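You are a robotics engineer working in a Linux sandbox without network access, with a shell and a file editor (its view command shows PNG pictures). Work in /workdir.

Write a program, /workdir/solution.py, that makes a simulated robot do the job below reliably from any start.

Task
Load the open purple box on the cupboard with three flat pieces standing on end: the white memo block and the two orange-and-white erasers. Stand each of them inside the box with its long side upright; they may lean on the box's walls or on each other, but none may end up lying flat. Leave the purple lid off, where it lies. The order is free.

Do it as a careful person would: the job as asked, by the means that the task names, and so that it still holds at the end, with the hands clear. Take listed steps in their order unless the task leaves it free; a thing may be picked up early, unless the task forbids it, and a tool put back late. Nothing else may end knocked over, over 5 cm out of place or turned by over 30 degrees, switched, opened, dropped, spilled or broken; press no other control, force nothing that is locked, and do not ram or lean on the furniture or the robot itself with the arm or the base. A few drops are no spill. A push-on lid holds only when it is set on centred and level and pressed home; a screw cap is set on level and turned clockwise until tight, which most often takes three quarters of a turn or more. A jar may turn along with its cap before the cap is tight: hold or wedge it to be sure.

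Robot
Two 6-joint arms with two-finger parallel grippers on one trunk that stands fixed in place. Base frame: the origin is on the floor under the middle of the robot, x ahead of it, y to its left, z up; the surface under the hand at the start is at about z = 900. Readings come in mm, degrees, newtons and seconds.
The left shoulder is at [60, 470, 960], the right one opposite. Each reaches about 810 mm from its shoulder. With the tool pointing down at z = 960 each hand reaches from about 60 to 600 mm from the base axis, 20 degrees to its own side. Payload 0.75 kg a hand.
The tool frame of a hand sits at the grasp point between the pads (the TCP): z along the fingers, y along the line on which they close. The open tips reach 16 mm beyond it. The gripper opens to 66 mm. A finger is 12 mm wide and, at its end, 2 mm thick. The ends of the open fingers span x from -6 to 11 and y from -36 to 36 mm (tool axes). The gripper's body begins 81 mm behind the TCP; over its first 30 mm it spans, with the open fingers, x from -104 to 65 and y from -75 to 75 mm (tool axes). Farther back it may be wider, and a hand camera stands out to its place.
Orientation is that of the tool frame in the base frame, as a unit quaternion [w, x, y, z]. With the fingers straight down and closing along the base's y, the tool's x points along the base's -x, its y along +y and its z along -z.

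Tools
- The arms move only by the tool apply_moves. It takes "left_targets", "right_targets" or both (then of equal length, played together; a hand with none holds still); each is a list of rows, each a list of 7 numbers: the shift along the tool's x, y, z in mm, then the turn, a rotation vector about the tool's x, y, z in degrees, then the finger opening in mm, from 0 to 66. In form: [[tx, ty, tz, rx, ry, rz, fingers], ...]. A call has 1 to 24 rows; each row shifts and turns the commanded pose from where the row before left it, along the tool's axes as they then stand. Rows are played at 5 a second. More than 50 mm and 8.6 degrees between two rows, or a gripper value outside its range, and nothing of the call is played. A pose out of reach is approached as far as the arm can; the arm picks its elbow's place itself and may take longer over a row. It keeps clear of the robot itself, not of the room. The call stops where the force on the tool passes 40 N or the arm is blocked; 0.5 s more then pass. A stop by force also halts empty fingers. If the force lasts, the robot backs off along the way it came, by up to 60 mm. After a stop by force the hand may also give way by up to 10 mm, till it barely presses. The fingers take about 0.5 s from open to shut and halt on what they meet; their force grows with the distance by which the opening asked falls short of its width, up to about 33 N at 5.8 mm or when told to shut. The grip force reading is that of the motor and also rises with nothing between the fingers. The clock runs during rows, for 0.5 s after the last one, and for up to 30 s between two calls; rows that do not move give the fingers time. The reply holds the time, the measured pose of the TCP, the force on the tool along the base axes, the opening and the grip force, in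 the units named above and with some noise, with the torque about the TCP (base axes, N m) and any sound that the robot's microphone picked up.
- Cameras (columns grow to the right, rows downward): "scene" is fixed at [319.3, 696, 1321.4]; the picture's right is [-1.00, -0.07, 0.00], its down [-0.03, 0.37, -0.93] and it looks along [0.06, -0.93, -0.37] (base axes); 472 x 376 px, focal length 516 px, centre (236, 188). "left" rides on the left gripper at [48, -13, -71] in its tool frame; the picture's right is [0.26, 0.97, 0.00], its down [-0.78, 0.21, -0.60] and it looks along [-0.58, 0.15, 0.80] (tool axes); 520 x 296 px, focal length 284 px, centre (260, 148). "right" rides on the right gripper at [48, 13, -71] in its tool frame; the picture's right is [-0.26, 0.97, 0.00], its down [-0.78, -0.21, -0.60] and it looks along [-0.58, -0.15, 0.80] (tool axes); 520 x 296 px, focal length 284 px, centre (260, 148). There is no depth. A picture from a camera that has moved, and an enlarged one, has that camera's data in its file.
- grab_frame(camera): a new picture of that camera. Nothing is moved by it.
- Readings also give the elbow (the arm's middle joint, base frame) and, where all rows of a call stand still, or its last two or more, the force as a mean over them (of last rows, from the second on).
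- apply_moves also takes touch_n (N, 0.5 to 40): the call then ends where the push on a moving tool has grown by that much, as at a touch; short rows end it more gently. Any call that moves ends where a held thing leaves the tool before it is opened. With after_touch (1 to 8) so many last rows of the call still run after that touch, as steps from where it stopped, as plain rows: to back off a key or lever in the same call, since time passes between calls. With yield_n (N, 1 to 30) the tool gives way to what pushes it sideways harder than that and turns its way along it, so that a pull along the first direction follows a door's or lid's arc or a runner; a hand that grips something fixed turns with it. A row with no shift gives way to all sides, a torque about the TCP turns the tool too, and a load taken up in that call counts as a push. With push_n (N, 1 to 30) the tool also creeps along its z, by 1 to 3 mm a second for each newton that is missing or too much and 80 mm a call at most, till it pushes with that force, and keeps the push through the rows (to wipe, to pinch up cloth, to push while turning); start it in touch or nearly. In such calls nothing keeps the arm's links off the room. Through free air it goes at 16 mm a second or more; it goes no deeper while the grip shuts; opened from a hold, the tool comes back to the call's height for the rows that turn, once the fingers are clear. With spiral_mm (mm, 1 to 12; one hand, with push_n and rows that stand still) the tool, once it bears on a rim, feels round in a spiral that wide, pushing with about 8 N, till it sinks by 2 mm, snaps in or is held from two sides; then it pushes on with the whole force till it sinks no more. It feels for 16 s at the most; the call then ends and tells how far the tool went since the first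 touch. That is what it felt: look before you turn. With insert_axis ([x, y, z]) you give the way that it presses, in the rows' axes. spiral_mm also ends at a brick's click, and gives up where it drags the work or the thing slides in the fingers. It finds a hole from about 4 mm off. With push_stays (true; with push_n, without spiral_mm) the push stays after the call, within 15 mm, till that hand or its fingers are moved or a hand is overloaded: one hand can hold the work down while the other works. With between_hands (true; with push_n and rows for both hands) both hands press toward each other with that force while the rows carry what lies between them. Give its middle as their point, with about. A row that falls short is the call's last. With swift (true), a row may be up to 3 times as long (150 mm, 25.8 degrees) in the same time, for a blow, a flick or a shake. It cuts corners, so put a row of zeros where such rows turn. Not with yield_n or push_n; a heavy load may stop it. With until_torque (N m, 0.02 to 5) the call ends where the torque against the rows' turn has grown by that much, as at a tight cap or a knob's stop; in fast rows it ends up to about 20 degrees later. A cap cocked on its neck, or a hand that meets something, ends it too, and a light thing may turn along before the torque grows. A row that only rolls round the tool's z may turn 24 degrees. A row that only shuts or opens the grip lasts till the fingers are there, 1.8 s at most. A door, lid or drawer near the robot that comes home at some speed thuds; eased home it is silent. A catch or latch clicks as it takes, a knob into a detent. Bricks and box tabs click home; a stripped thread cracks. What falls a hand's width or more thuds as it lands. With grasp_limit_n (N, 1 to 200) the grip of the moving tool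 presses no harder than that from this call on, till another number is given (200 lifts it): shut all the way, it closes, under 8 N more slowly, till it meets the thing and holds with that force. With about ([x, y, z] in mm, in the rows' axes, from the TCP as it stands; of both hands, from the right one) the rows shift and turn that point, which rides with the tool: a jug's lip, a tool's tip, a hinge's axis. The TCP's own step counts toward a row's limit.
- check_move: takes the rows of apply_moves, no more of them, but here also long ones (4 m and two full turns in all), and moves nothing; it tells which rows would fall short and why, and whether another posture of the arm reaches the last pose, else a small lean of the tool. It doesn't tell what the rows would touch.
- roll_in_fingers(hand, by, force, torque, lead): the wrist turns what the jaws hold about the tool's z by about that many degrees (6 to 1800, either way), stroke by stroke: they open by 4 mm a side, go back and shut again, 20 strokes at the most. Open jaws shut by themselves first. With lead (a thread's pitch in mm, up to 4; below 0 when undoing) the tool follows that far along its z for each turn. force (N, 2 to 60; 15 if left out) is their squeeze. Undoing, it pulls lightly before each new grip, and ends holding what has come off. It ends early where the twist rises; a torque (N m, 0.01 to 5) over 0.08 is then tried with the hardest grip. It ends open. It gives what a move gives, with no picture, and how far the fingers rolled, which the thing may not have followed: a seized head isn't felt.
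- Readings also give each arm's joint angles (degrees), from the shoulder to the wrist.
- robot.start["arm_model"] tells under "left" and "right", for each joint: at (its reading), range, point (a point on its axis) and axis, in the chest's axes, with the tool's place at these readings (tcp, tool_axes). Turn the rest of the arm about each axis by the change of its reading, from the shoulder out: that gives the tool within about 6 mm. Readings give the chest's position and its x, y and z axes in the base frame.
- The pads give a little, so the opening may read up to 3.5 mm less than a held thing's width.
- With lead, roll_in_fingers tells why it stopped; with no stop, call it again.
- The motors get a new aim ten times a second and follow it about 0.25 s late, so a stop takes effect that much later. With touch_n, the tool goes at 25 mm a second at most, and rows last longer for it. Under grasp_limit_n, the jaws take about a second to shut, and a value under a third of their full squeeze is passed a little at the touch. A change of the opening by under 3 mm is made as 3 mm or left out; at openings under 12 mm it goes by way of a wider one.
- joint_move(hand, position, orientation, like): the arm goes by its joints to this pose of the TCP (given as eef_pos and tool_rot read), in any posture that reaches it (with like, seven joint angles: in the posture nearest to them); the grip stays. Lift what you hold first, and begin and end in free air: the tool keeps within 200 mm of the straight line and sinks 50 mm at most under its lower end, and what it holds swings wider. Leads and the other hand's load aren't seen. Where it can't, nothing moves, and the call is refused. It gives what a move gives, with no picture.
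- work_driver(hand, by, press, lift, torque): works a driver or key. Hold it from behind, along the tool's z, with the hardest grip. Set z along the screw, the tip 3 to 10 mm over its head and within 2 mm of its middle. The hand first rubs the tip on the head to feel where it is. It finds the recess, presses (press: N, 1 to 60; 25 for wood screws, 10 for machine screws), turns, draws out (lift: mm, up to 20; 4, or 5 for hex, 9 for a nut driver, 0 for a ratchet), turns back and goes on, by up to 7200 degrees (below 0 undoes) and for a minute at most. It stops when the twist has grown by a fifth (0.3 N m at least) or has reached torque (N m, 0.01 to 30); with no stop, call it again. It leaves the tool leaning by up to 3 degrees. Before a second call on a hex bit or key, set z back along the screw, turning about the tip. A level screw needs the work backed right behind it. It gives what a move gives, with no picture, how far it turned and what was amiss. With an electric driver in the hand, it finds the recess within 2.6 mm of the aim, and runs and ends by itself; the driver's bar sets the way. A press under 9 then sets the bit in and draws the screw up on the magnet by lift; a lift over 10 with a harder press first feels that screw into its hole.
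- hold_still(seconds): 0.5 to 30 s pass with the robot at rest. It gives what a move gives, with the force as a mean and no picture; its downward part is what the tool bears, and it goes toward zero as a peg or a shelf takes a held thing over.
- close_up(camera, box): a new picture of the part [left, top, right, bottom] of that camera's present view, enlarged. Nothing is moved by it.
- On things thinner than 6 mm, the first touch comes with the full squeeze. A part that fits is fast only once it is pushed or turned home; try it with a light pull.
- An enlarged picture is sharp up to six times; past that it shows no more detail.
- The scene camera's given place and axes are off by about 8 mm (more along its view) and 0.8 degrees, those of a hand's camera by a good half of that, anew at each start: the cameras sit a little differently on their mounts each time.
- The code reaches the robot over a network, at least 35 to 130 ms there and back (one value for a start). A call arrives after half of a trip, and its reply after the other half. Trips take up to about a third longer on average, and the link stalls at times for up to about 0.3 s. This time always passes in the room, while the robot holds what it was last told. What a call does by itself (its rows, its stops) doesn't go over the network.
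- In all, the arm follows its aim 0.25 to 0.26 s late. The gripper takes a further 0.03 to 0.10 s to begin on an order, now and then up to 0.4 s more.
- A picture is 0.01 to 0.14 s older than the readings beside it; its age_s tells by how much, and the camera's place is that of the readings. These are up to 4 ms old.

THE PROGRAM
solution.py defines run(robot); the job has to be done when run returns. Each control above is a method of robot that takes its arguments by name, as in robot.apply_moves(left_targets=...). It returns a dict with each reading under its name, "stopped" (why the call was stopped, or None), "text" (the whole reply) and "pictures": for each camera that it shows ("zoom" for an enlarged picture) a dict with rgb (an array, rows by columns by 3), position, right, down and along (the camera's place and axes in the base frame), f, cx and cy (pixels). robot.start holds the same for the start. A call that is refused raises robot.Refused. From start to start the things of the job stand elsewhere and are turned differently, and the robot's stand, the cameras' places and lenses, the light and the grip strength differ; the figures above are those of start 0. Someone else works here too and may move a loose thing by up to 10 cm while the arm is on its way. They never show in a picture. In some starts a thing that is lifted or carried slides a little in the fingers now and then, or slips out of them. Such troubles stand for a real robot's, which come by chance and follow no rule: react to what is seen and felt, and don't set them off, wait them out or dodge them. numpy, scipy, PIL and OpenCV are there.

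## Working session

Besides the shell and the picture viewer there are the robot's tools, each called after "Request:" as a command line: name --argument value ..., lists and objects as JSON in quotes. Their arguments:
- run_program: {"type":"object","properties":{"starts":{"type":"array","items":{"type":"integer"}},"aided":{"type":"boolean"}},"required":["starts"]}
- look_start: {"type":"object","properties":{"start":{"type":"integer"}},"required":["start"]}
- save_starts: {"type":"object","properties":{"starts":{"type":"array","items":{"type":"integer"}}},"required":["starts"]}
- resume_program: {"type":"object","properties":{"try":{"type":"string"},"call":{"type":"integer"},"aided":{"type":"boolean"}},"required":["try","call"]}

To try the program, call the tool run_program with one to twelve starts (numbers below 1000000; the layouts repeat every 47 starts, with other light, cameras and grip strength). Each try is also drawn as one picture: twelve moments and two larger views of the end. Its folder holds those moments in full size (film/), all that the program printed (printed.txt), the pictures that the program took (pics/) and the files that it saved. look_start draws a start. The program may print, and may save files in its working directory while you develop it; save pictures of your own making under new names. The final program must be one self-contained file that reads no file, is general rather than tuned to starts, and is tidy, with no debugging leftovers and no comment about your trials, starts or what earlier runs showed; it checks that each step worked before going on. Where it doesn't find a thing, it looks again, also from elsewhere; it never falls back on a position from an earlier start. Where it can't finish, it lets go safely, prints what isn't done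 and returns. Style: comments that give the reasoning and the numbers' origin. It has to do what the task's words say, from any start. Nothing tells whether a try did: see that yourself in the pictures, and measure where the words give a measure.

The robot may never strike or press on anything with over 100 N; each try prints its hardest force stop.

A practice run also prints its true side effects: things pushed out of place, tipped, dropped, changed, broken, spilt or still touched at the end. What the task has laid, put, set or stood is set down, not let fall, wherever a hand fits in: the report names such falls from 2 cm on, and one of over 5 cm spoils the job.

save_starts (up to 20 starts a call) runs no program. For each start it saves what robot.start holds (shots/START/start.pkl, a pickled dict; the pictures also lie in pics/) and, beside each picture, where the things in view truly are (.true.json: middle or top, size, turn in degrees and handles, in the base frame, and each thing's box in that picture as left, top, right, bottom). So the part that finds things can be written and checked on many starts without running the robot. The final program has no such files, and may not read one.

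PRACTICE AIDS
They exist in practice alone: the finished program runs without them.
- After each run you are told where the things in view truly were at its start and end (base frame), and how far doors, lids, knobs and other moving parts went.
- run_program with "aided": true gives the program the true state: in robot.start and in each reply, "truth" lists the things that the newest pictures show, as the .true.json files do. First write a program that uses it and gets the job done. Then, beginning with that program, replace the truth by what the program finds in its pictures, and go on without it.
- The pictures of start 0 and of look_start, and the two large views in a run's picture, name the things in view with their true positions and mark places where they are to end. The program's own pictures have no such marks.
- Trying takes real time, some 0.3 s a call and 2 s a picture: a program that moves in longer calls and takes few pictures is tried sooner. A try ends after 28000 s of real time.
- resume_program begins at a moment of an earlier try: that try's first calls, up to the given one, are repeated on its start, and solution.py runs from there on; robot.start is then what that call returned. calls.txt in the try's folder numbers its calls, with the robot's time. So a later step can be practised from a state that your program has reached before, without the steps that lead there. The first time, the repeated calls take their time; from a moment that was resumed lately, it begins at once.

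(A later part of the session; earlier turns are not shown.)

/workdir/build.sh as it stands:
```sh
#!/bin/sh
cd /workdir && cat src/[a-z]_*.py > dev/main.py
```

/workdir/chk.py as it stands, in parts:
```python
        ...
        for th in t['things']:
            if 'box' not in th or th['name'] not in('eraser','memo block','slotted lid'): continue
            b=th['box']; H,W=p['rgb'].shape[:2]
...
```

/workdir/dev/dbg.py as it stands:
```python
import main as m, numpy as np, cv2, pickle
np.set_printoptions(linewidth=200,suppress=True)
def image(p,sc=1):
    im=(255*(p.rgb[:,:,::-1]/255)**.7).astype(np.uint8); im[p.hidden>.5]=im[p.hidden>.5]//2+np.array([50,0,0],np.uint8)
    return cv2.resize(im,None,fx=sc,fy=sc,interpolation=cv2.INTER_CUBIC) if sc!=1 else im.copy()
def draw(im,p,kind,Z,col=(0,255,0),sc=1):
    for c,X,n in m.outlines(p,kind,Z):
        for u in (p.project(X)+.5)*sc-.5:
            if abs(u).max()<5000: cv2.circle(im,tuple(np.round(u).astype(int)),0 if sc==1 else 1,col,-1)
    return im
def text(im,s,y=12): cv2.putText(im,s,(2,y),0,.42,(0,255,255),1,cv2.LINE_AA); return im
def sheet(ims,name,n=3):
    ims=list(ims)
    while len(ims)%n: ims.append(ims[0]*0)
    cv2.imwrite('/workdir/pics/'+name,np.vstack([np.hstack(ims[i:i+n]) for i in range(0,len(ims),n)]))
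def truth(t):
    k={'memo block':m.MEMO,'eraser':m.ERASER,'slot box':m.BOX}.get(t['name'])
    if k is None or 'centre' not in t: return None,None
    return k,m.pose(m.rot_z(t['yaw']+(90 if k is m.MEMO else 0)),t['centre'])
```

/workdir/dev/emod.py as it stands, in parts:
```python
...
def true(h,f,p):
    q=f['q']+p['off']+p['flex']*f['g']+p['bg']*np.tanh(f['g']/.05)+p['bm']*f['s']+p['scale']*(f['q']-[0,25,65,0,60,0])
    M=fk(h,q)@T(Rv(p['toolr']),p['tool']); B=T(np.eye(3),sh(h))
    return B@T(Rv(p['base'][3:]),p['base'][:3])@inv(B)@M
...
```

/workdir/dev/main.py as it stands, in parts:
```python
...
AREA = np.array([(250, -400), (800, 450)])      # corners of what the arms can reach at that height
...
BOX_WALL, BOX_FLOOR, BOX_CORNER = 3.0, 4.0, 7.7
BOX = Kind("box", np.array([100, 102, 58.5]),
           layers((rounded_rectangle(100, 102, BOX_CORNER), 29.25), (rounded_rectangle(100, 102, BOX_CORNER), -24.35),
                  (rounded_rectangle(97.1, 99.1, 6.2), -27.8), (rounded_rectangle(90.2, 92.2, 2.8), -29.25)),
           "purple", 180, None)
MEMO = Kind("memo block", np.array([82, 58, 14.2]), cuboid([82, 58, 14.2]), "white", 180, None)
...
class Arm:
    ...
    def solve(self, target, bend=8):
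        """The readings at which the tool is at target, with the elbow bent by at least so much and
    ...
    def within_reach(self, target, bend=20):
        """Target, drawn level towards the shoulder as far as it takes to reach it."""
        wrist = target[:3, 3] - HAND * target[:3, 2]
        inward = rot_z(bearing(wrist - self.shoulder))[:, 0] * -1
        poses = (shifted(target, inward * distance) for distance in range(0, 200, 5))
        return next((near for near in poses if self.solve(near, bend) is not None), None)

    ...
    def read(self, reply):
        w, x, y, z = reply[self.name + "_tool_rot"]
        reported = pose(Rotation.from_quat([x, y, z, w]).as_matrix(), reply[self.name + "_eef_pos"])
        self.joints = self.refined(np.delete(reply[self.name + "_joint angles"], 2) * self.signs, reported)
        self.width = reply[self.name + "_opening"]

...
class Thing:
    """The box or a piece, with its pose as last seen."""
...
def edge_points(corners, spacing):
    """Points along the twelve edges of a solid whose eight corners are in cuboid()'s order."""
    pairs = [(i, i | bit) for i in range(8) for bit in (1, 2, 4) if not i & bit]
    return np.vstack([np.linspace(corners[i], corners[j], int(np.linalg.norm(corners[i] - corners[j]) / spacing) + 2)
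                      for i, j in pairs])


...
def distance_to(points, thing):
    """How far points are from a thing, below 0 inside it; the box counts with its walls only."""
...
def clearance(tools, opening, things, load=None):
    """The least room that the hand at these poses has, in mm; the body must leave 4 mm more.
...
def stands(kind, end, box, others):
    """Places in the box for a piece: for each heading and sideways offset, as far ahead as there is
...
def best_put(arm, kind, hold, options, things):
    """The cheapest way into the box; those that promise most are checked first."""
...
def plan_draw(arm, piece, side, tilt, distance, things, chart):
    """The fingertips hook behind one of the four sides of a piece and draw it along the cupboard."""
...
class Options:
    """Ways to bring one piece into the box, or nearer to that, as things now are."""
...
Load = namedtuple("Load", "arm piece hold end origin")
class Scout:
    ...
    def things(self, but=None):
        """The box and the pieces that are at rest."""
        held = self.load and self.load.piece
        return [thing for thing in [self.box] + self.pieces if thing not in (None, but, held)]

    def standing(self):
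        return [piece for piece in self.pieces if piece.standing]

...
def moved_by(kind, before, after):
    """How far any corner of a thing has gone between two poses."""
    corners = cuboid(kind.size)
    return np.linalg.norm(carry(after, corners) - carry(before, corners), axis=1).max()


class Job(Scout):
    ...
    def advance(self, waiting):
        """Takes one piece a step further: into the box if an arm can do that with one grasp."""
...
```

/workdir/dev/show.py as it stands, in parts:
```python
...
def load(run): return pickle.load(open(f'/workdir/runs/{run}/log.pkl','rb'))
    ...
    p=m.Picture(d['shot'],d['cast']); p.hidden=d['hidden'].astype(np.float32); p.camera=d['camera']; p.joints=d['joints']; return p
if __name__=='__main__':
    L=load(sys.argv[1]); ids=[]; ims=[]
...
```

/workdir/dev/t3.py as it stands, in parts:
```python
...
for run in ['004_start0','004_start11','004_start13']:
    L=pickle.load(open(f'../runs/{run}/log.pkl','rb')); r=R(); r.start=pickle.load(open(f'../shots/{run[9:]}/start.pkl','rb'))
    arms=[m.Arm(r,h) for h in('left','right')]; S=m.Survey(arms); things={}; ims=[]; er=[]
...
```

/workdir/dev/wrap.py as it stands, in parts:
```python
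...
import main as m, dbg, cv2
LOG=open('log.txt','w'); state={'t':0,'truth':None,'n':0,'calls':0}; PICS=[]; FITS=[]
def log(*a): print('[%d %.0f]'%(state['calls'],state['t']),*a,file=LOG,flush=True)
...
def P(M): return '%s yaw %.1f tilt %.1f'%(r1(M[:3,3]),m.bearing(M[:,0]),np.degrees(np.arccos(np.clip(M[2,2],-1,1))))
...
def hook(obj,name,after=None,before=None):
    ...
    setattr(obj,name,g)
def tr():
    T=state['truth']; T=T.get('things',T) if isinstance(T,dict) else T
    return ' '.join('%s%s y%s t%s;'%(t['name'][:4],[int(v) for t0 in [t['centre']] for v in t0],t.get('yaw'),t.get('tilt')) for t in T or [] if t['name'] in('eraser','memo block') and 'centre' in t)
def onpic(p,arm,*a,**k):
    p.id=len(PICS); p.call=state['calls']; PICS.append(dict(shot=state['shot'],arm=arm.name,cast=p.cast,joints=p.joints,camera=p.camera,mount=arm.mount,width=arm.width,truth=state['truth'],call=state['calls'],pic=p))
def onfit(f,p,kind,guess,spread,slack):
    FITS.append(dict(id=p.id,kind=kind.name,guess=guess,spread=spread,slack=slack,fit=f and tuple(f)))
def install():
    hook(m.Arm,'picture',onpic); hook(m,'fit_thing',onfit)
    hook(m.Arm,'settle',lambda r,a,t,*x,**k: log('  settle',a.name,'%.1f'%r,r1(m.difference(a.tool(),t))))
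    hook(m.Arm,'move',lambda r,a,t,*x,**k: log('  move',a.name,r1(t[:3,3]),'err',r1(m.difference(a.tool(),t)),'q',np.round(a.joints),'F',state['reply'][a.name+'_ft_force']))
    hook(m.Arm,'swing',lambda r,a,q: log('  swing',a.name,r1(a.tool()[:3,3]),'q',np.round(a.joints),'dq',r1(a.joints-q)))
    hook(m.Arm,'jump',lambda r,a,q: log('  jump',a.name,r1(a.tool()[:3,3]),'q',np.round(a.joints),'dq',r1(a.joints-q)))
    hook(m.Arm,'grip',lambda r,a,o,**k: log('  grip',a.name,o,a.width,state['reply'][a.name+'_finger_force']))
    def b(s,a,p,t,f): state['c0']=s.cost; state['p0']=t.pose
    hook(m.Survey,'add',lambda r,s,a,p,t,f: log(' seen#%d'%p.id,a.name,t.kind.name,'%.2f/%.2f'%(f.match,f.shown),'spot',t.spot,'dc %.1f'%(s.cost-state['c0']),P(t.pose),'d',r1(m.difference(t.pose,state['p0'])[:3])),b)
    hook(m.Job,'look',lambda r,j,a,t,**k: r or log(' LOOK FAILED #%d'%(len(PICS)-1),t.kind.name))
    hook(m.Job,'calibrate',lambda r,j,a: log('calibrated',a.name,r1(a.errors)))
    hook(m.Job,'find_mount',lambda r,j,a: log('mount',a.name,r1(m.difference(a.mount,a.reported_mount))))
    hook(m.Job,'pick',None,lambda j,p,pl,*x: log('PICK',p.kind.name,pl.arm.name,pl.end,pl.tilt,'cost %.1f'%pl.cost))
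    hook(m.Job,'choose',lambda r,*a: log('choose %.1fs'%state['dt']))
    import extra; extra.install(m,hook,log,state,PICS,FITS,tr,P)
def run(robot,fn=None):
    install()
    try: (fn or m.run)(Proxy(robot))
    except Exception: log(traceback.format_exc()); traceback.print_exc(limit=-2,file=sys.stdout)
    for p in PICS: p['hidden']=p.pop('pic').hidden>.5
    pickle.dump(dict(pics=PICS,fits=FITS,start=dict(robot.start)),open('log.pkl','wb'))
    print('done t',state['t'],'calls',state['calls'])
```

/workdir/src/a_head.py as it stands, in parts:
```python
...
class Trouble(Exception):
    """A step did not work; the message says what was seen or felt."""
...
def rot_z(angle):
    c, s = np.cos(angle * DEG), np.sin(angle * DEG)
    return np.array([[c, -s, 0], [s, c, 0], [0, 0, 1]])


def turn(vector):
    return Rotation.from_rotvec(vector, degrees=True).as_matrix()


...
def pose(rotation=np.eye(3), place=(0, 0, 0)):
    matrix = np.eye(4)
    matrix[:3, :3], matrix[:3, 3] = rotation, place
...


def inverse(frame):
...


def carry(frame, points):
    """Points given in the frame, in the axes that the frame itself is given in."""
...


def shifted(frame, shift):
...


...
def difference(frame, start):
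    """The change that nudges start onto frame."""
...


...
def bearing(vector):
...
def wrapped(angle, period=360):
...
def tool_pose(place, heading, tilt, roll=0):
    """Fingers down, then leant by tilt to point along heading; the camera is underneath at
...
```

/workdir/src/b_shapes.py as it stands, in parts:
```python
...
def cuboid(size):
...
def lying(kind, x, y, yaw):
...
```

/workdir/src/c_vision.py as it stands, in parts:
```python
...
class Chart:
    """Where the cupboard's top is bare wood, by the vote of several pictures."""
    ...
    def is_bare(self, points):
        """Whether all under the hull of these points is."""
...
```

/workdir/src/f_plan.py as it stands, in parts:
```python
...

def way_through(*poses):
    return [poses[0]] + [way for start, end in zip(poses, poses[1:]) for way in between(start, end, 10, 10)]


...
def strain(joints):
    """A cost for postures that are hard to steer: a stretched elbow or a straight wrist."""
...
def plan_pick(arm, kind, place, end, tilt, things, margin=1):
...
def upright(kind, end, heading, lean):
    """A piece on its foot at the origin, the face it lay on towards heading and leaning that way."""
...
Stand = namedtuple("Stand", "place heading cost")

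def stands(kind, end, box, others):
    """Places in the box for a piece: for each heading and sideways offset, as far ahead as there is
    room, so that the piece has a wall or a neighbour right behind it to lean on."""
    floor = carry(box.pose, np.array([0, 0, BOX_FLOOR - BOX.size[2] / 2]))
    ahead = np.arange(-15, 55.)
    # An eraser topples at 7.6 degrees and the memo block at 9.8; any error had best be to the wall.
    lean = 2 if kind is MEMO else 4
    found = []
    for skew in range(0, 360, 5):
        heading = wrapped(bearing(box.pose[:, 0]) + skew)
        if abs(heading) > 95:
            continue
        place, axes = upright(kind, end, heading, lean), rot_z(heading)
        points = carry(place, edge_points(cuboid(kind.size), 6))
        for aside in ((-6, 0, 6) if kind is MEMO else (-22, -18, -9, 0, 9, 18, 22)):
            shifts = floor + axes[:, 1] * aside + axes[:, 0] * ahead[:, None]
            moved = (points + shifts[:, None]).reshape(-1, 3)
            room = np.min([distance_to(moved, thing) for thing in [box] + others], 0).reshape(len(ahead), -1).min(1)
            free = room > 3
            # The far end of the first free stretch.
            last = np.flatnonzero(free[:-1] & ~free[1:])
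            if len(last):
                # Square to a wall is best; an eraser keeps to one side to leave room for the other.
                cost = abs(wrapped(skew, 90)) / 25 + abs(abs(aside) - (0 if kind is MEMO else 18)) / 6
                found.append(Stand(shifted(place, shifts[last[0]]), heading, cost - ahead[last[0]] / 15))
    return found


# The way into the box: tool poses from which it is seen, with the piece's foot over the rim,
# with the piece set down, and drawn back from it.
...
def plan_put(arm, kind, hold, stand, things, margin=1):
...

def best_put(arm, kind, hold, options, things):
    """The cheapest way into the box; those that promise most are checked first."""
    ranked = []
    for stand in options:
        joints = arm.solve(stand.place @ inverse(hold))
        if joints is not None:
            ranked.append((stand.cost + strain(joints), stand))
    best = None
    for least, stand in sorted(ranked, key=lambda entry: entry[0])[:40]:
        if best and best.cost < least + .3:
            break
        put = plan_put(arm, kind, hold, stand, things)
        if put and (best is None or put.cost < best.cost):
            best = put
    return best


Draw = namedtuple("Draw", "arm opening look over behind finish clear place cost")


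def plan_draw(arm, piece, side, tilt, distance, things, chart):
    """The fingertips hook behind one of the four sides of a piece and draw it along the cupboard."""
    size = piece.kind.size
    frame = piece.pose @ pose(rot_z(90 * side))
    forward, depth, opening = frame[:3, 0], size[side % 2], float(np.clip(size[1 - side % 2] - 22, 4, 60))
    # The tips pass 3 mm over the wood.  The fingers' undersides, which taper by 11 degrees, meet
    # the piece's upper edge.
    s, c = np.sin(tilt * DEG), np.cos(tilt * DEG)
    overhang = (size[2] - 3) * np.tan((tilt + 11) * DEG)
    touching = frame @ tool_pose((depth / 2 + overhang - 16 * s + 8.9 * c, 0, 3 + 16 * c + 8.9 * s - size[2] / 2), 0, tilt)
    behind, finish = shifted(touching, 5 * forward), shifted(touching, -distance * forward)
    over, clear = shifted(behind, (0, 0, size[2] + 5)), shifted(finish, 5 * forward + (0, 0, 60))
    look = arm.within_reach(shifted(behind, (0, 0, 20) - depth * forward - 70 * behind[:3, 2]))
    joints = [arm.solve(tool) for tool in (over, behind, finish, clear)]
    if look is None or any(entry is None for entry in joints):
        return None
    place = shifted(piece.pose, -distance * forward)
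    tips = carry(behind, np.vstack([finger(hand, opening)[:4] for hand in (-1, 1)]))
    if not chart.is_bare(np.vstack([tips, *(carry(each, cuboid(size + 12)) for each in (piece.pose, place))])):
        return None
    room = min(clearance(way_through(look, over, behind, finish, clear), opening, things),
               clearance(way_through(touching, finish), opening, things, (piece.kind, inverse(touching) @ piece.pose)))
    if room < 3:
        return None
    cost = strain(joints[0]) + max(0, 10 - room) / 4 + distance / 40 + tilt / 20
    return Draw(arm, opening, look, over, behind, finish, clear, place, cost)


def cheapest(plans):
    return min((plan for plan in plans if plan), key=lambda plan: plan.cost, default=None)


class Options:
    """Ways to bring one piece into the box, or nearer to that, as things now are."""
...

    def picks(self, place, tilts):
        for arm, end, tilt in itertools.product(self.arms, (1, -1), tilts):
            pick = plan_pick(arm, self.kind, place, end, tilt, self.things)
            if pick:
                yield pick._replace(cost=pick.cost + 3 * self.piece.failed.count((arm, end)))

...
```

```bash
cd /workdir/dev; cat > t5.py <<'E'
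"offline planner: shown layouts (no args) or random ones (seed range)"
from dbg import *
import os,json,time,sys
class R: pass
START=pickle.load(open('../shots/0/start.pkl','rb'))
def chart(x0,y0):
    c=m.Chart.__new__(m.Chart); xs,ys=np.meshgrid(*(np.arange(a,b,3) for a,b in m.AREA.T))
    b=(xs>x0-295)&(xs<x0+135)&(ys>y0-65)&~((abs(xs-x0)<54)&(abs(ys-y0)<55))&~((abs(xs-580)<110)&(abs(ys-y0-570)<82))
    c.bare=b.astype(np.uint8); return c
def layout(s):
    T=json.load(open(f'../shots/{s}/pics/000_scene.true.json'))['things']; out=[]; x0,y0=580,None
    for t in T:
        if t['name']=='slotted lid': x0,y0=t['centre'][:2]
        if t['name']=='notebook' and y0 is None: y0=t['centre'][1]-570
        k,O=truth(t)
        if k: out.append(m.Thing(k,m.lying(k,*O[:2,3],m.bearing(O[:,0]))))
    return out,x0,y0
SH=sorted(int(x) for x in os.listdir('../shots'))
def rand(seed):
    g=np.random.default_rng(seed); T,x0,y0=layout(SH[seed%len(SH)]); c=chart(x0,y0)
    while 1:
        N=[m.Thing(t.kind,m.lying(t.kind,*(t.pose[:2,3]+g.uniform(-1,1,2)*(25 if t.kind is m.BOX else 50)),g.uniform(0,360))) for t in T]
        if all(c.is_bare(m.carry(t.pose,m.cuboid(t.kind.size+10))) for t in N) and all(m.distance_to(m.carry(a.pose,m.edge_points(m.cuboid(a.kind.size),4)),b).min()>15 and np.linalg.norm((a.pose-b.pose)[:2,3])>(60 if m.BOX.name in(a.kind.name,b.kind.name) else 30) for a in N for b in N if a is not b): return N,x0,y0
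def sim(name,T,x0,y0):
    r=R(); r.start=START; j=m.Job(r); out=[name]; t0=time.time()
    j.box=[t for t in T if t.kind is m.BOX][0]; j.pieces=[t for t in T if t.kind is not m.BOX]
    init=' '.join('%s%s%.0f'%(t.kind.name[0],t.pose[:2,3].round(),m.bearing(t.pose[:,0])) for t in T)
    j.chart=lambda: chart(x0,y0)
    def pick(p,pl): j.load=m.Load(pl.arm,p,m.inverse(pl.grasp)@p.pose,pl.end,p.pose); out.append('| %s %s a%d c%.1f'%(p.kind.name[:3],pl.arm.name[0],pl.tilt,pl.cost))
    def put():
        a,p,h,e,_=j.load; u=m.best_put(a,p.kind,h,m.stands(p.kind,e,j.box,j.standing()),j.things())
        if u is None: raise m.Trouble('no put')
        p.pose=u.stand.place; p.standing=True; j.load=None; out.append('h%.0f q%.0f/%.0f'%(u.stand.heading,*a.solve(u.down)[[2,4]]))
    def lay(pl): j.load.piece.pose=pl; j.load=None; out.append('LAY%s%.0f'%(pl[:2,3].round(),m.bearing(pl[:,0])))
    def draw(p,pl): out.append('| DRAW %s %s%s c%.1f'%(p.kind.name[:3],pl.arm.name[0],(pl.place-p.pose)[:2,3].round(),pl.cost)); p.pose=pl.place
    j.pick,j.put,j.lay,j.draw=pick,put,lay,draw
    try:
        for i in range(9):
            w=[p for p in j.pieces if not p.standing]
            if not w: break
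            j.advance(w)
        else: raise m.Trouble('loop')
    except m.Trouble as e: out.append('FAIL %s %s'%(e,init))
    print(*out,'%.0fs'%(time.time()-t0),flush=True)
if __name__=='__main__':
    if sys.argv[1]=='s':
        for s in (map(int,sys.argv[2:]) if sys.argv[2:] else SH): sim(str(s),*layout(s))
    else:
        for s in map(int,sys.argv[2:]): sim('r%d'%s,*rand(s))
E
export OMP_NUM_THREADS=1 OPENBLAS_NUM_THREADS=1; (python3 t5.py s 0 1 3 4 6 7 8 9 > /tmp/a.txt 2>&1 &  python3 t5.py s 10 11 12 13 15 16 17 18 19 > /tmp/b.txt 2>&1; wait); cat /tmp/a.txt /tmp/b.txt
```

```text
Still running in the background as job /tmp/bash_jobs.1000/cde51b846114 (pid 2489).
```

```bash
cat /tmp/a.txt /tmp/b.txt; ps aux | grep t5 | head
```

```text
0 | era r a40 c0.6 h82 q59/59 | era l a25 c0.0 LAY[425. -85.]140 | era r a35 c0.6 h82 q75/52 | mem l a25 c4.3 h-58 q29/30 22s
1 | era r a35 c0.6 h34 q40/37 | era r a35 c1.6 h44 q51/33 | mem l a40 c0.9 LAY[495.  90.]60 | mem r a35 c0.2 h44 q58/29 59s
3 | era r a35 c0.8 h74 q40/51 | era l a35 c2.5 h-36 q46/35 FAIL neither arm can get at the memo block m[572. 106.]18 e[481. 172.]134 e[347. -57.]134 b[576. -11.]169 8s
4 | DRAW era l[25. -3.] c5.1 | DRAW era l[ 3. 25.] c5.6 | DRAW era l[ 3. 25.] c5.1 | DRAW era l[25. -3.] c5.1 | DRAW era l[ 3. 25.] c5.1 | DRAW era l[25. -3.] c5.1 | DRAW era l[ 3. 25.] c5.6 | DRAW era l[ 3. 25.] c5.1 | DRAW era l[25. -3.] c5.1 FAIL loop m[701. 161.]148 e[433.  63.]173 e[445. -32.]88 b[639.   8.]46 500s
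6 | era l a35 c0.6 h9 q48/67 | era l a35 c0.6 h9 q63/62 | DRAW mem l[-22.  11.] c2.8 | mem l a35 c-0.6 h9 q59/66 22s
7 | era l a35 c0.6 h-63 q63/37 | era l a35 c0.6 h-63 q70/33 | mem l a35 c-1.1 h-63 q72/33 18s
8 | era l a35 c0.8 h-37 q48/34 | era l a40 c1.5 h-42 q40/45 | mem l a35 c-1.1 h-37 q59/28 12s
9 | era l a35 c0.6 h-93 q54/66 | era r a20 c0.0 LAY[ 460. -120.]120 | era l a35 c0.8 h-3 q69/43 | mem l a35 c-1.1 h-3 q69/45 30s
10 | era r a35 c0.6 h19 q52/44 | era r a35 c0.7 h19 q39/51 | mem l a30 c-1.0 h19 q41/78 8s
11 | era r a35 c0.6 h73 q47/51 | era l a35 c3.3 h-12 q38/54 | mem l a30 c0.3 h-52 q45/28 6s
12 | era l a35 c0.6 h-7 q53/41 | era l a35 c0.6 h-7 q61/36 | mem l a35 c-1.1 h-7 q64/37 7s
13 | era r a35 c0.6 h48 q60/28 | era l a35 c0.8 h-42 q42/37 | mem l a40 c0.8 h-37 q45/41 7s
15 | era l a35 c0.8 h-17 q46/42 | era l a35 c1.6 h-17 q33/49 | mem l a35 c-1.1 h-17 q50/41 9s
16 | era r a35 c0.6 h13 q49/37 | era r a35 c0.6 h13 q41/41 | mem r a35 c-1.1 h13 q55/35 9s
17 | era r a30 c1.6 h58 q37/39 | era l a20 c0.1 LAY[460.  90.]60 | era r a35 c1.8 h58 q40/42 | mem l a25 c0.5 h-37 q29/29 66s
18 | DRAW era l[-10. -23.] c5.1 | DRAW era l[10. 23.] c5.1 | DRAW era l[-10. -23.] c5.1 | DRAW era l[10. 23.] c5.1 | DRAW era l[-10. -23.] c5.1 | DRAW era l[10. 23.] c5.1 | DRAW era l[-10. -23.] c5.1 | DRAW era l[10. 23.] c5.1 | DRAW era l[-10. -23.] c5.1 FAIL loop m[402.  85.]-3 e[513. 149.]-23 e[ 385. -143.]-149 b[681. -62.]61 707s
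19 | era l a35 c0.6 h-1 q72/51 | era l a35 c0.6 h-1 q82/47 FAIL neither arm can get at the memo block m[646. 206.]45 e[339. 197.]-63 e[341.  58.]118 b[491.  78.]-1 13s
agent     2514  0.0  0.0   4320  2556 ?        S    07:38   0:00 grep t5
```

```bash
cd /workdir/dev; cat > t7.py <<'E'
from t5 import *
for s in (3,19):
    T,x0,y0=layout(s); r=R(); r.start=START; j=m.Job(r); box=[t for t in T if t.kind is m.BOX][0]; p=[t for t in T if t.kind is m.MEMO][0]; c=chart(x0,y0)
    o=m.Options(j.arms,p,box,[box]); a=j.arms[0]
    for side in range(4):
        for tilt in (10,20,30,40):
            size=p.kind.size; frame=p.pose@m.pose(m.rot_z(90*side)); depth=size[side%2]; op=float(np.clip(size[1-side%2]-22,4,60))
            S,C=np.sin(tilt*m.DEG),np.cos(tilt*m.DEG); ov=(size[2]-3)*np.tan((tilt+11)*m.DEG)
            t=frame@m.tool_pose((depth/2+ov-16*S+8.9*C+5,0,3+16*C+8.9*S-size[2]/2),0,tilt)
            q=a.solve(t); q2=a.solve(m.shifted(t,(0,0,19)))
            if q is not None: print(s,side,tilt,round(m.bearing(frame[:,0])),q.round(),q2 is not None,[round(m.clearance([t],o_,[box])) for o_ in (op,30,4)],[bool(m.plan_draw(a,p,side,tilt,d,[box],c)) for d in (25,65,105)])
E
python3 t7.py
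```

```text
3 0 40 18 [-41.  59.  28.  35.  73. -64.] True [-4, -4, -4] [False, False, False]
3 3 30 -72 [-32.  57.  28. -20.  72.  42.] True [1, 7, 14] [False, False, False]
3 3 40 -72 [-30.  49.  48. -31.  55.  54.] True [-1, 6, 10] [False, False, False]
19 3 40 -45 [-21.  50.  47. -21.  48.  33.] True [10, 10, 10] [True, True, True]
```

```bash
cd /workdir; python3 - <<'E'
p='/workdir/src/f_plan.py'; s=open(p).read()
old=s[s.index("def stands("):s.index("# The way into the box")]
new='''def stands(kind, end, box, others):
    """Places in the box for a piece.  It stands by itself, but is safest as far ahead as there is
    room, with a wall or a neighbour right behind it."""
    floor = carry(box.pose, np.array([0, 0, BOX_FLOOR - BOX.size[2] / 2]))
    ahead = np.arange(-30, 55.)
    # An eraser topples at 7.6 degrees and the memo block at 9.8; any error had best be to the wall.
    lean = 2 if kind is MEMO else 4
    found = []
    for skew in range(0, 360, 5):
        heading = wrapped(bearing(box.pose[:, 0]) + skew)
        if abs(heading) > 95:
            continue
        place, axes = upright(kind, end, heading, lean), rot_z(heading)
        points = carry(place, edge_points(cuboid(kind.size), 8))
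        for aside in ((-12, -6, 0, 6, 12) if kind is MEMO else (-22, -18, -9, 0, 9, 18, 22)):
            shifts = floor + axes[:, 1] * aside + axes[:, 0] * ahead[:, None]
            moved = (points + shifts[:, None]).reshape(-1, 3)
            room = np.min([distance_to(moved, thing) for thing in [box] + others], 0).reshape(len(ahead), -1).min(1)
            inside = np.abs(carry(inverse(box.pose), shifts)[:, :2]).max(1) < BOX.size[0] / 2
            free = inside & (room > 3.5)
            # Square to a wall is best; an eraser keeps to one side to leave room for the other.
            cost = abs(wrapped(skew, 90)) / 25 + abs(abs(aside) - (0 if kind is MEMO else 18)) / 6
            for last in np.flatnonzero(free[:-1] & ~free[1:]):
                for at in itertools.takewhile(lambda at: free[at], range(last, -1, -8)):
                    found.append(Stand(shifted(place, shifts[at]), heading, cost - ahead[at] / 15 + (at < last)))
    return found


'''
s=s.replace(old,new)
old=s[s.index("def best_put("):s.index("Draw = namedtuple")]
new='''def best_put(arm, kind, hold, options, things):
    """The cheapest way into the box; those that promise most are checked first."""
    ranked, tool = [], inverse(hold)
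    for stand in options:
        joints = arm.solve(stand.place @ tool, 12)
        if joints is not None:
            ranked.append((stand.cost + strain(joints), stand))
    best = None
    for least, stand in sorted(ranked, key=lambda entry: entry[0])[:80]:
        if best and best.cost < least + .3:
            break
        best = cheapest([best, plan_put(arm, kind, hold, stand, things)])
    return best


'''
s=s.replace(old,new)
s=s.replace('''def cheapest(plans):
    return min((plan for plan in plans if plan), key=lambda plan: plan.cost, default=None)


''','')
s=s.replace('''def way_through(''','''def cheapest(plans):
    return min((plan for plan in plans if plan), key=lambda plan: plan.cost, default=None)


def way_through(''')
s=s.replace("def plan_draw(arm, piece, side, tilt, distance, things, chart):","def plan_draw(arm, piece, side, tilt, spread, distance, things, chart):")
s=s.replace('''draw it along the cupboard."""''','''draw it along the cupboard.
    They are spread over that share of the side; the wider, the less the piece can turn."""''')
s=s.replace("float(np.clip(size[1 - side % 2] - 22, 4, 60))","spread * size[1 - side % 2]")
s=s.replace('''    look = arm.within_reach(shifted(behind, (0, 0, 20) - depth * forward - 70 * behind[:3, 2]))
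    joints = [arm.solve(tool) for tool in (over, behind, finish, clear)]
    if look is None or any(entry is None for entry in joints):
        return None
''','''    joints = [arm.solve(tool, 10) for tool in (over, behind, finish, clear)]
    if any(entry is None for entry in joints):
        return None
    look = arm.within_reach(shifted(behind, (0, 0, 20) - depth * forward - 70 * behind[:3, 2]))
''')
s=s.replace("    if not chart.is_bare(np.vstack([tips,","    if look is None or not chart.is_bare(np.vstack([tips,")
s=s.replace("+ distance / 40 + tilt / 20","+ distance / 60 + tilt / 20 - 2 * spread")
old=s[s.index("    def picks(self"):]
new='''    def pick(self, place, arm, end, tilt):
        pick = plan_pick(arm, self.kind, place, end, tilt, self.things)
        return pick and pick._replace(cost=pick.cost + 3 * self.piece.failed.count((arm, end)))

    def any_picks(self, place):
        """All grasps at place, the easiest first."""
        picks = [self.pick(place, *grasp) for grasp in itertools.product(self.arms, (1, -1), range(0, 50, 5))]
        return sorted(filter(None, picks), key=lambda pick: pick.cost + abs(pick.tilt - 20) / 20)

    def direct(self, place):
        """The best grasp at place with which the same arm can stand the piece in the box."""
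        picks = [self.pick(place, *grasp) for grasp in itertools.product(self.arms, (1, -1), range(20, 50, 5))]
        pairs = [(pick, self.put(pick.arm, pick.end, pick.tilt)) for pick in picks if pick]
        # A middling tilt leaves leeway both ways, should the piece slide in the fingers.
        return cheapest(pick._replace(cost=pick.cost + put.cost + abs(pick.tilt - 33) / 10) for pick, put in pairs if put)

    def relay(self, chart):
        """A grasp, and a bare place to lay the piece from which there is a direct way; or None."""
        picks = self.any_picks(self.piece.pose)
        onward = [(grasp, self.put(*grasp)) for grasp in itertools.product(self.arms, (1, -1), (25, 30, 35, 40))]
        onward = sorted(((put.cost + abs(grasp[2] - 33) / 10, grasp) for grasp, put in onward if put), key=lambda entry: entry[0])
        if not picks or not onward:
            return None
        spots = np.array(list(itertools.product(*(np.arange(low, high, 30) for low, high in AREA.T))))
        efforts = np.linalg.norm(spots - self.piece.pose[:2, 3], axis=1) / 200
        best, least = None, np.inf
        for index, yaw in itertools.product(np.argsort(efforts), range(0, 360, 20)):
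            if efforts[index] + picks[0].cost + onward[0][0] >= least:
                break
            place = lying(self.kind, *spots[index], yaw)
            if not chart.is_bare(carry(place, cuboid(self.kind.size + 36))):
                continue
            lays = ((pick, self.pick(place, pick.arm, pick.end, pick.tilt)) for pick in picks[:8])
            pick, lay = next((pair for pair in lays if pair[1]), (None, None))
            for cost, grasp in onward if lay else []:
                cost += efforts[index] + pick.cost + lay.cost
                again = cost < least and self.pick(place, *grasp)
                if again and cost + again.cost < least:
                    best, least = (pick, place), cost + again.cost
        return best

    def draw(self, chart):
        """The best way to draw the piece to where it can be grasped, or None."""
        plans, stuck = [], not self.any_picks(self.piece.pose)
        for side, distance in itertools.product(range(4), range(40, 130, 20)):
            plan = cheapest(plan_draw(arm, self.piece, side, tilt, spread, distance, self.things, chart)
                            for arm, tilt, spread in itertools.product(self.arms, (10, 20, 30, 35, 40, 45), (.7, .35)))
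            onward = plan and self.direct(plan.place)
            if onward:
                plans.append(plan._replace(cost=plan.cost + onward.cost))
            elif plan and stuck and self.any_picks(plan.place):
                plans.append(plan._replace(cost=plan.cost + self.any_picks(plan.place)[0].cost + 6))
        return cheapest(plans)


'''
s=s.replace(old,new)
open(p,'w').write(s)
E
./build.sh; cd dev; export OMP_NUM_THREADS=1 OPENBLAS_NUM_THREADS=1; (timeout 500 python3 t5.py s 0 1 3 4 6 7 8 9 > /tmp/a.txt 2>&1 &  timeout 500 python3 t5.py s 18 19 17 10 11 12 13 15 16  > /tmp/b.txt 2>&1; wait); cat /tmp/a.txt /tmp/b.txt
```

```text
0 | era r a40 c0.6 h82 q59/59 | era l a25 c0.0 LAY[430. -70.]140 | era r a35 c0.6 h82 q75/52 | mem l a25 c4.4 h-58 q30/29 32s
1 | era r a35 c0.7 h34 q41/37 | era r a35 c1.0 h44 q51/33 | mem l a40 c0.9 LAY[520.  50.]-160 | mem r a35 c0.3 h44 q59/29 21s
3 | era r a35 c0.9 h74 q41/50 | era l a35 c1.7 h-26 q43/41 | DRAW mem l[-12.  38.] c3.7 | mem l a30 c1.1 h-81 q39/55 19s
4 | era l a35 c2.6 h-29 q33/41 | era l a35 c3.2 h-54 q39/41 | mem l a35 c1.7 h-44 q53/31 13s
6 | era l a35 c0.6 h9 q48/67 | era l a35 c0.6 h9 q63/62 | DRAW mem l[-36.  18.] c-0.2 | mem l a35 c-1.0 h9 q59/66 23s
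7 | era l a35 c0.6 h-63 q63/37 | era l a35 c0.6 h-63 q70/33 | mem l a35 c-1.0 h-63 q72/33 19s
8 | era l a35 c0.8 h-37 q48/34 | era l a35 c1.0 h-27 q57/30 | mem l a35 c0.1 h-37 q66/25 13s
9 | era l a35 c0.6 h-93 q54/66 | era r a20 c0.0 LAY[ 490. -100.]120 | era l a35 c0.8 h-3 q69/43 | mem l a35 c-1.1 h-3 q69/45 23s
18 | era r a30 c3.9 h36 q31/35 | era l a20 c0.0 LAY[490.  50.]-100 | era r a35 c3.9 h36 q34/41 | mem l a20 c0.0 LAY[400.  80.]20 | mem r a35 c1.9 h56 q41/46 34s
19 | era l a35 c0.6 h-1 q72/51 | era l a35 c0.6 h-1 q82/47 | DRAW mem l[-57.  57.] c1.0 | mem l a30 c-0.9 h-1 q84/49 24s
17 | era r a35 c1.5 h48 q36/40 | era l a30 c3.9 h-47 q37/33 | mem l a30 c3.1 h-17 q41/43 17s
10 | era r a35 c0.6 h19 q52/44 | era r a35 c0.7 h19 q39/51 | mem l a30 c-0.9 h19 q41/78 15s
11 | era r a35 c0.6 h73 q47/51 | era l a35 c1.8 h-32 q41/41 | mem l a35 c1.3 h-17 q45/49 12s
12 | era l a35 c0.6 h-7 q53/41 | era l a35 c0.6 h-7 q61/36 | mem l a35 c-1.0 h-7 q64/37 14s
13 | era r a35 c0.6 h48 q60/28 | era l a35 c0.8 h-42 q42/37 | mem l a40 c0.8 h-52 q43/42 12s
15 | era l a35 c0.8 h-17 q46/42 | era l a35 c1.0 h-7 q43/51 | mem l a35 c0.1 h-17 q58/39 13s
16 | era r a35 c0.6 h13 q49/37 | era r a35 c0.6 h13 q41/41 | mem r a35 c-1.0 h13 q55/35 12s
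```

```bash
cd /workdir; python3 - <<'E'
p='dev/wrap.py'; s=open(p).read()
s=s.replace("    hook(m.Job,'choose',lambda r,*a: log('choose %.1fs'%state['dt']))\n","")
s=s.replace("hook(m.Job,'look',lambda r,j,a,t,**k: r or log(' LOOK FAILED","hook(m.Job,'look',lambda r,j,a,t,**k: r or log('LOOK FAILED")
s=s.replace("PICS=[]; FITS=[]","PICS=[]; FITS=[]; SENDS=[]")
s=s.replace("    import extra;","""    def sb(a,c,**k): state['s0']=(a.joints.copy(),a.command.copy())
    hook(m.Arm,'send',lambda r,a,c,**k: SENDS.append((state['calls'],a.name,*state['s0'],np.array(c),a.joints.copy(),a.lag_errors.copy())),sb)
    import extra;""")
s=s.replace("fits=FITS,","fits=FITS,sends=SENDS,")
s=s.replace("def tr():\n    T=state['truth']; T=T.get('things',T) if isinstance(T,dict) else T\n    return ' '.join('%s%s y%s t%s;'%(t['name'][:4],[int(v) for t0 in [t['centre']] for v in t0],t.get('yaw'),t.get('tilt'))","def tr():\n    T=state['truth']; T=T.get('things',T) if isinstance(T,dict) else T\n    return ' '.join('%s%s t%s;'%(t['name'][:1],str([int(v) for v in t['centre']]).replace(' ',''),t.get('tilt'))")
s=s.replace("    for p in PICS: p['hidden']=p.pop('pic').hidden>.5\n","")
s=s.replace("p.id=len(PICS); p.call=state['calls']; PICS.append(","p.id=len(PICS); p.call=state['calls']\n    for q in PICS[-6:-4]:\n        if 'pic' in q: q['hidden']=q.pop('pic').hidden>.5\n    PICS.append(")
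s=s.replace("    pickle.dump(","    for p in PICS:\n        if 'pic' in p: p['hidden']=p.pop('pic').hidden>.5\n    pickle.dump(")
open(p,'w').write(s)
E
cat > dev/extra.py <<'E'
import numpy as np
def install(m,hook,log,state,PICS,FITS,tr,P):
    r1=lambda v:np.round(v,1)
    def chb(j): state['h0']=j.load.hold
    def ch(ok,j):
        a,p,h=j.load[:3]; d=m.difference(h,state['h0']); f=FITS[-1]['fit']
        big=m.moved_by(p.kind,h,state['h0'])>2.5
        log(('' if big or not ok else ' ')+'hold#%d'%(len(PICS)-1),ok,f and '%.2f/%.2f'%f[2:4],r1(d),'at',P(a.tool()@h),'w',a.width,tr())
    hook(m.Job,'check_hold',ch,chb)
    hook(m.Job,'seen_standing',lambda r,j,a,p: log((' ' if r else '')+'standing#%d'%(len(PICS)-1),r,p.kind.name[:4],FITS[-1]['fit'] and '%.2f/%.2f'%FITS[-1]['fit'][2:4],r1(p.pose[:3,3]),'lean %.0f'%np.degrees(np.arccos(abs(p.pose[2,0])))))
    hook(m.Job,'put',lambda r,j: log('PUT done',tr()))
    hook(m.Job,'let_go',None,lambda j,o: log('let go',P(j.load.arm.tool()@j.load.hold),'q',np.round(j.load.arm.joints[[2,4]])))
    hook(m.Job,'lay',None,lambda j,pl: log('LAY',P(pl)))
    hook(m.Job,'draw',lambda r,j,p,pl: log('drawn',P(p.pose)),lambda j,p,pl: log('DRAW',P(p.pose),'->',r1(pl.place[:2,3]),'open %.0f'%pl.opening))
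    hook(m.Job,'recover',None,lambda j: log('RECOVER',tr()))
    import cv2
    hook(m.Job,'chart',lambda r,j: cv2.imwrite('chart%d.png'%state['calls'],r.bare*255))
E
cat > lg.sh <<'E'
#!/bin/sh
# high-level lines of the logs
for r in "$@"; do for d in /workdir/runs/$r; do echo "== $(basename $d)"; grep -E '^\[[0-9]+ [0-9]+\] [^ ]|^[A-Za-z]' $d/log.txt | grep -vE '\] (mount|calibrated) ' | cut -c1-${W:-190}; done; done
E
chmod +x lg.sh
```

```text
(no output)
```

Request:
run_program --starts '[13,0,19,4]' --aided true

```text
start 13: the program ran to its end; ended at 616 s after 582 calls; force stops 0; side effects: none; picture: runs/011_start13/film.png
truly, at the start (base frame, mm): memo block middle [619.0, 121.0, 907.0], turned 3.0 degrees; eraser middle [526.0, 188.0, 906.0], turned -8.0 degrees; eraser middle [341.0, -67.0, 906.0], turned -126.0 degrees; slot box middle [557.0, -22.0, 929.0], turned 48.0 degrees; slotted lid middle [580.0, -190.0, 904.0], turned 0.0 degrees; notebook middle [580.0, 380.0, 906.0], turned 90.0 degrees; book middle [543.0, 526.0, 1017.0], turned -90.0 degrees
truly, at the end (base frame, mm): memo block middle [568.0, -36.0, 945.0], turned -137.0 degrees; slot box top [557.0, -22.0, 904.0], turned 48.0 degrees; eraser middle [563.0, 15.0, 935.0], turned -29.0 degrees; notebook middle [580.0, 380.0, 906.0], turned 90.0 degrees; slotted lid middle [580.0, -190.0, 904.0], turned 0.0 degrees
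Trouble: the eraser is not seen standing in the box
Trouble: a piece is nowhere to be seen
Trouble: a piece is nowhere to be seen
Trouble: a piece is nowhere to be seen
Trouble: a piece is nowhere to be seen
Trouble: a piece is nowhere to be seen
done t 615.8 calls 582

start 0: the program ran to its end; ended at 589 s after 524 calls; force stops 0; side effects: none; picture: runs/011_start0/film.png
truly, at the start (base frame, mm): memo block middle [479.0, 24.0, 907.0], turned 42.0 degrees; eraser middle [353.0, 144.0, 906.0], turned 24.0 degrees; eraser middle [429.0, -72.0, 906.0], turned 106.0 degrees; slot box middle [540.0, -116.0, 929.0], turned 82.0 degrees; slotted lid middle [580.0, -240.0, 904.0], turned 0.0 degrees; notebook middle [580.0, 330.0, 906.0], turned 90.0 degrees
truly, at the end (base frame, mm): memo block middle [530.0, -116.0, 945.0], turned -126.0 degrees; slot box top [524.0, -111.0, 904.0], turned 84.0 degrees; eraser middle [510.0, -74.0, 935.0], turned -130.0 degrees; eraser middle [561.0, -96.0, 935.0], turned 49.0 degrees; book middle [543.0, 476.0, 1017.0], turned -90.0 degrees; slotted lid middle [580.0, -240.0, 904.0], turned 0.0 degrees
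Trouble: the fingers do not get round the eraser
Trouble: the eraser has been moved
Trouble: the left arm stopped: stopped in row 7 (left hand): the held thing left the tool; the commanded pose is now the measured one
Trouble: the eraser is not seen standing in the box
Trouble: a piece is nowhere to be seen
Trouble: a piece is nowhere to be seen
done t 588.9 calls 524

start 19: the program ran to its end; ended at 593 s after 530 calls; force stops 0; side effects: none; picture: runs/011_start19/film.png
truly, at the start (base frame, mm): memo block middle [646.0, 206.0, 907.0], turned -45.0 degrees; eraser middle [339.0, 197.0, 906.0], turned -63.0 degrees; eraser middle [341.0, 58.0, 906.0], turned 118.0 degrees; slot box middle [491.0, 78.0, 929.0], turned -1.0 degrees; slotted lid middle [580.0, -90.0, 904.0], turned 0.0 degrees; notebook middle [580.0, 480.0, 906.0], turned 90.0 degrees; book middle [543.0, 626.0, 1017.0], turned -90.0 degrees
truly, at the end (base frame, mm): memo block middle [525.0, 76.0, 945.0], turned 89.0 degrees; slot box top [490.0, 77.0, 904.0], turned -1.0 degrees; eraser middle [471.0, 60.0, 935.0], turned 124.0 degrees; eraser middle [473.0, 41.0, 935.0], turned -56.0 degrees; book middle [543.0, 626.0, 1017.0], turned -90.0 degrees; slot box middle [490.0, 77.0, 929.0], turned -1.0 degrees
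Trouble: the box is not where it was
Trouble: the memo block has been moved
Trouble: the fingers do not get round the memo block
Trouble: the box is not where it was
All three pieces stand in the box.
done t 592.8 calls 530

start 4: the program ran to its end; ended at 244 s after 211 calls; force stops 0; side effects: memo block is still touched; picture: runs/011_start4/film.png
truly, at the start (base frame, mm): memo block middle [701.0, 161.0, 907.0], turned 58.0 degrees; eraser middle [433.0, 63.0, 906.0], turned 173.0 degrees; eraser middle [445.0, -32.0, 906.0], turned 88.0 degrees; slot box middle [639.0, 8.0, 929.0], turned 46.0 degrees; slotted lid middle [630.0, -240.0, 904.0], turned 0.0 degrees
truly, at the end (base frame, mm): memo block middle [679.0, 172.0, 1027.0], turned 57.0 degrees; eraser middle [621.0, -1.0, 935.0], turned -169.0 degrees; eraser middle [648.0, 26.0, 935.0], turned 138.0 degrees; notebook middle [630.0, 330.0, 906.0], turned 90.0 degrees; slot box middle [639.0, 8.0, 929.0], turned 46.0 degrees; book middle [593.0, 476.0, 1017.0], turned -90.0 degrees; book middle [593.0, 513.0, 1017.0], turned -90.0 degrees
truly, parts that move: right cupboard door slides from 0 (shut) to 335 (open) mm: 0 at the start, 0 to 0 on the way, 0 at the end
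Trouble: the eraser is no longer where it was
Trouble: there is no way into the box with the memo block as it is held
Traceback (most recent call last):
  File "/workdir/dev/main.py", line 1405, in aim_into_box
    plan = planned()
  File "/workdir/dev/main.py", line 1390, in planned
    raise Trouble(f"there is no way into the box with the {kind.name} as it is held")
main.Trouble: there is no way into the box with the memo block as it is held

During handling of the above exception, another exception occurred:

Traceback (most recent call last):
  File "/workdir/dev/main.py", line 1353, in lay
    self.travel(arm, arm.within_reach(shifted(place @ inverse(self.load.hold), (0, 0, 100))))
    ~~~~~~~~~~~^^^^^^^^^^^^^^^^^^^^^^^^^^^^^^^^^^^^^^^^^^^^^^^^^^^^^^^^^^^^^^^^^^^^^^^^^^^^^^
  File "/workdir/dev/main.py", line 1081, in travel
    raise Trouble(f"a pose is out of the {arm.name} arm's reach")
main.Trouble: a pose is out of the left arm's reach
done t 243.5 calls 211
```

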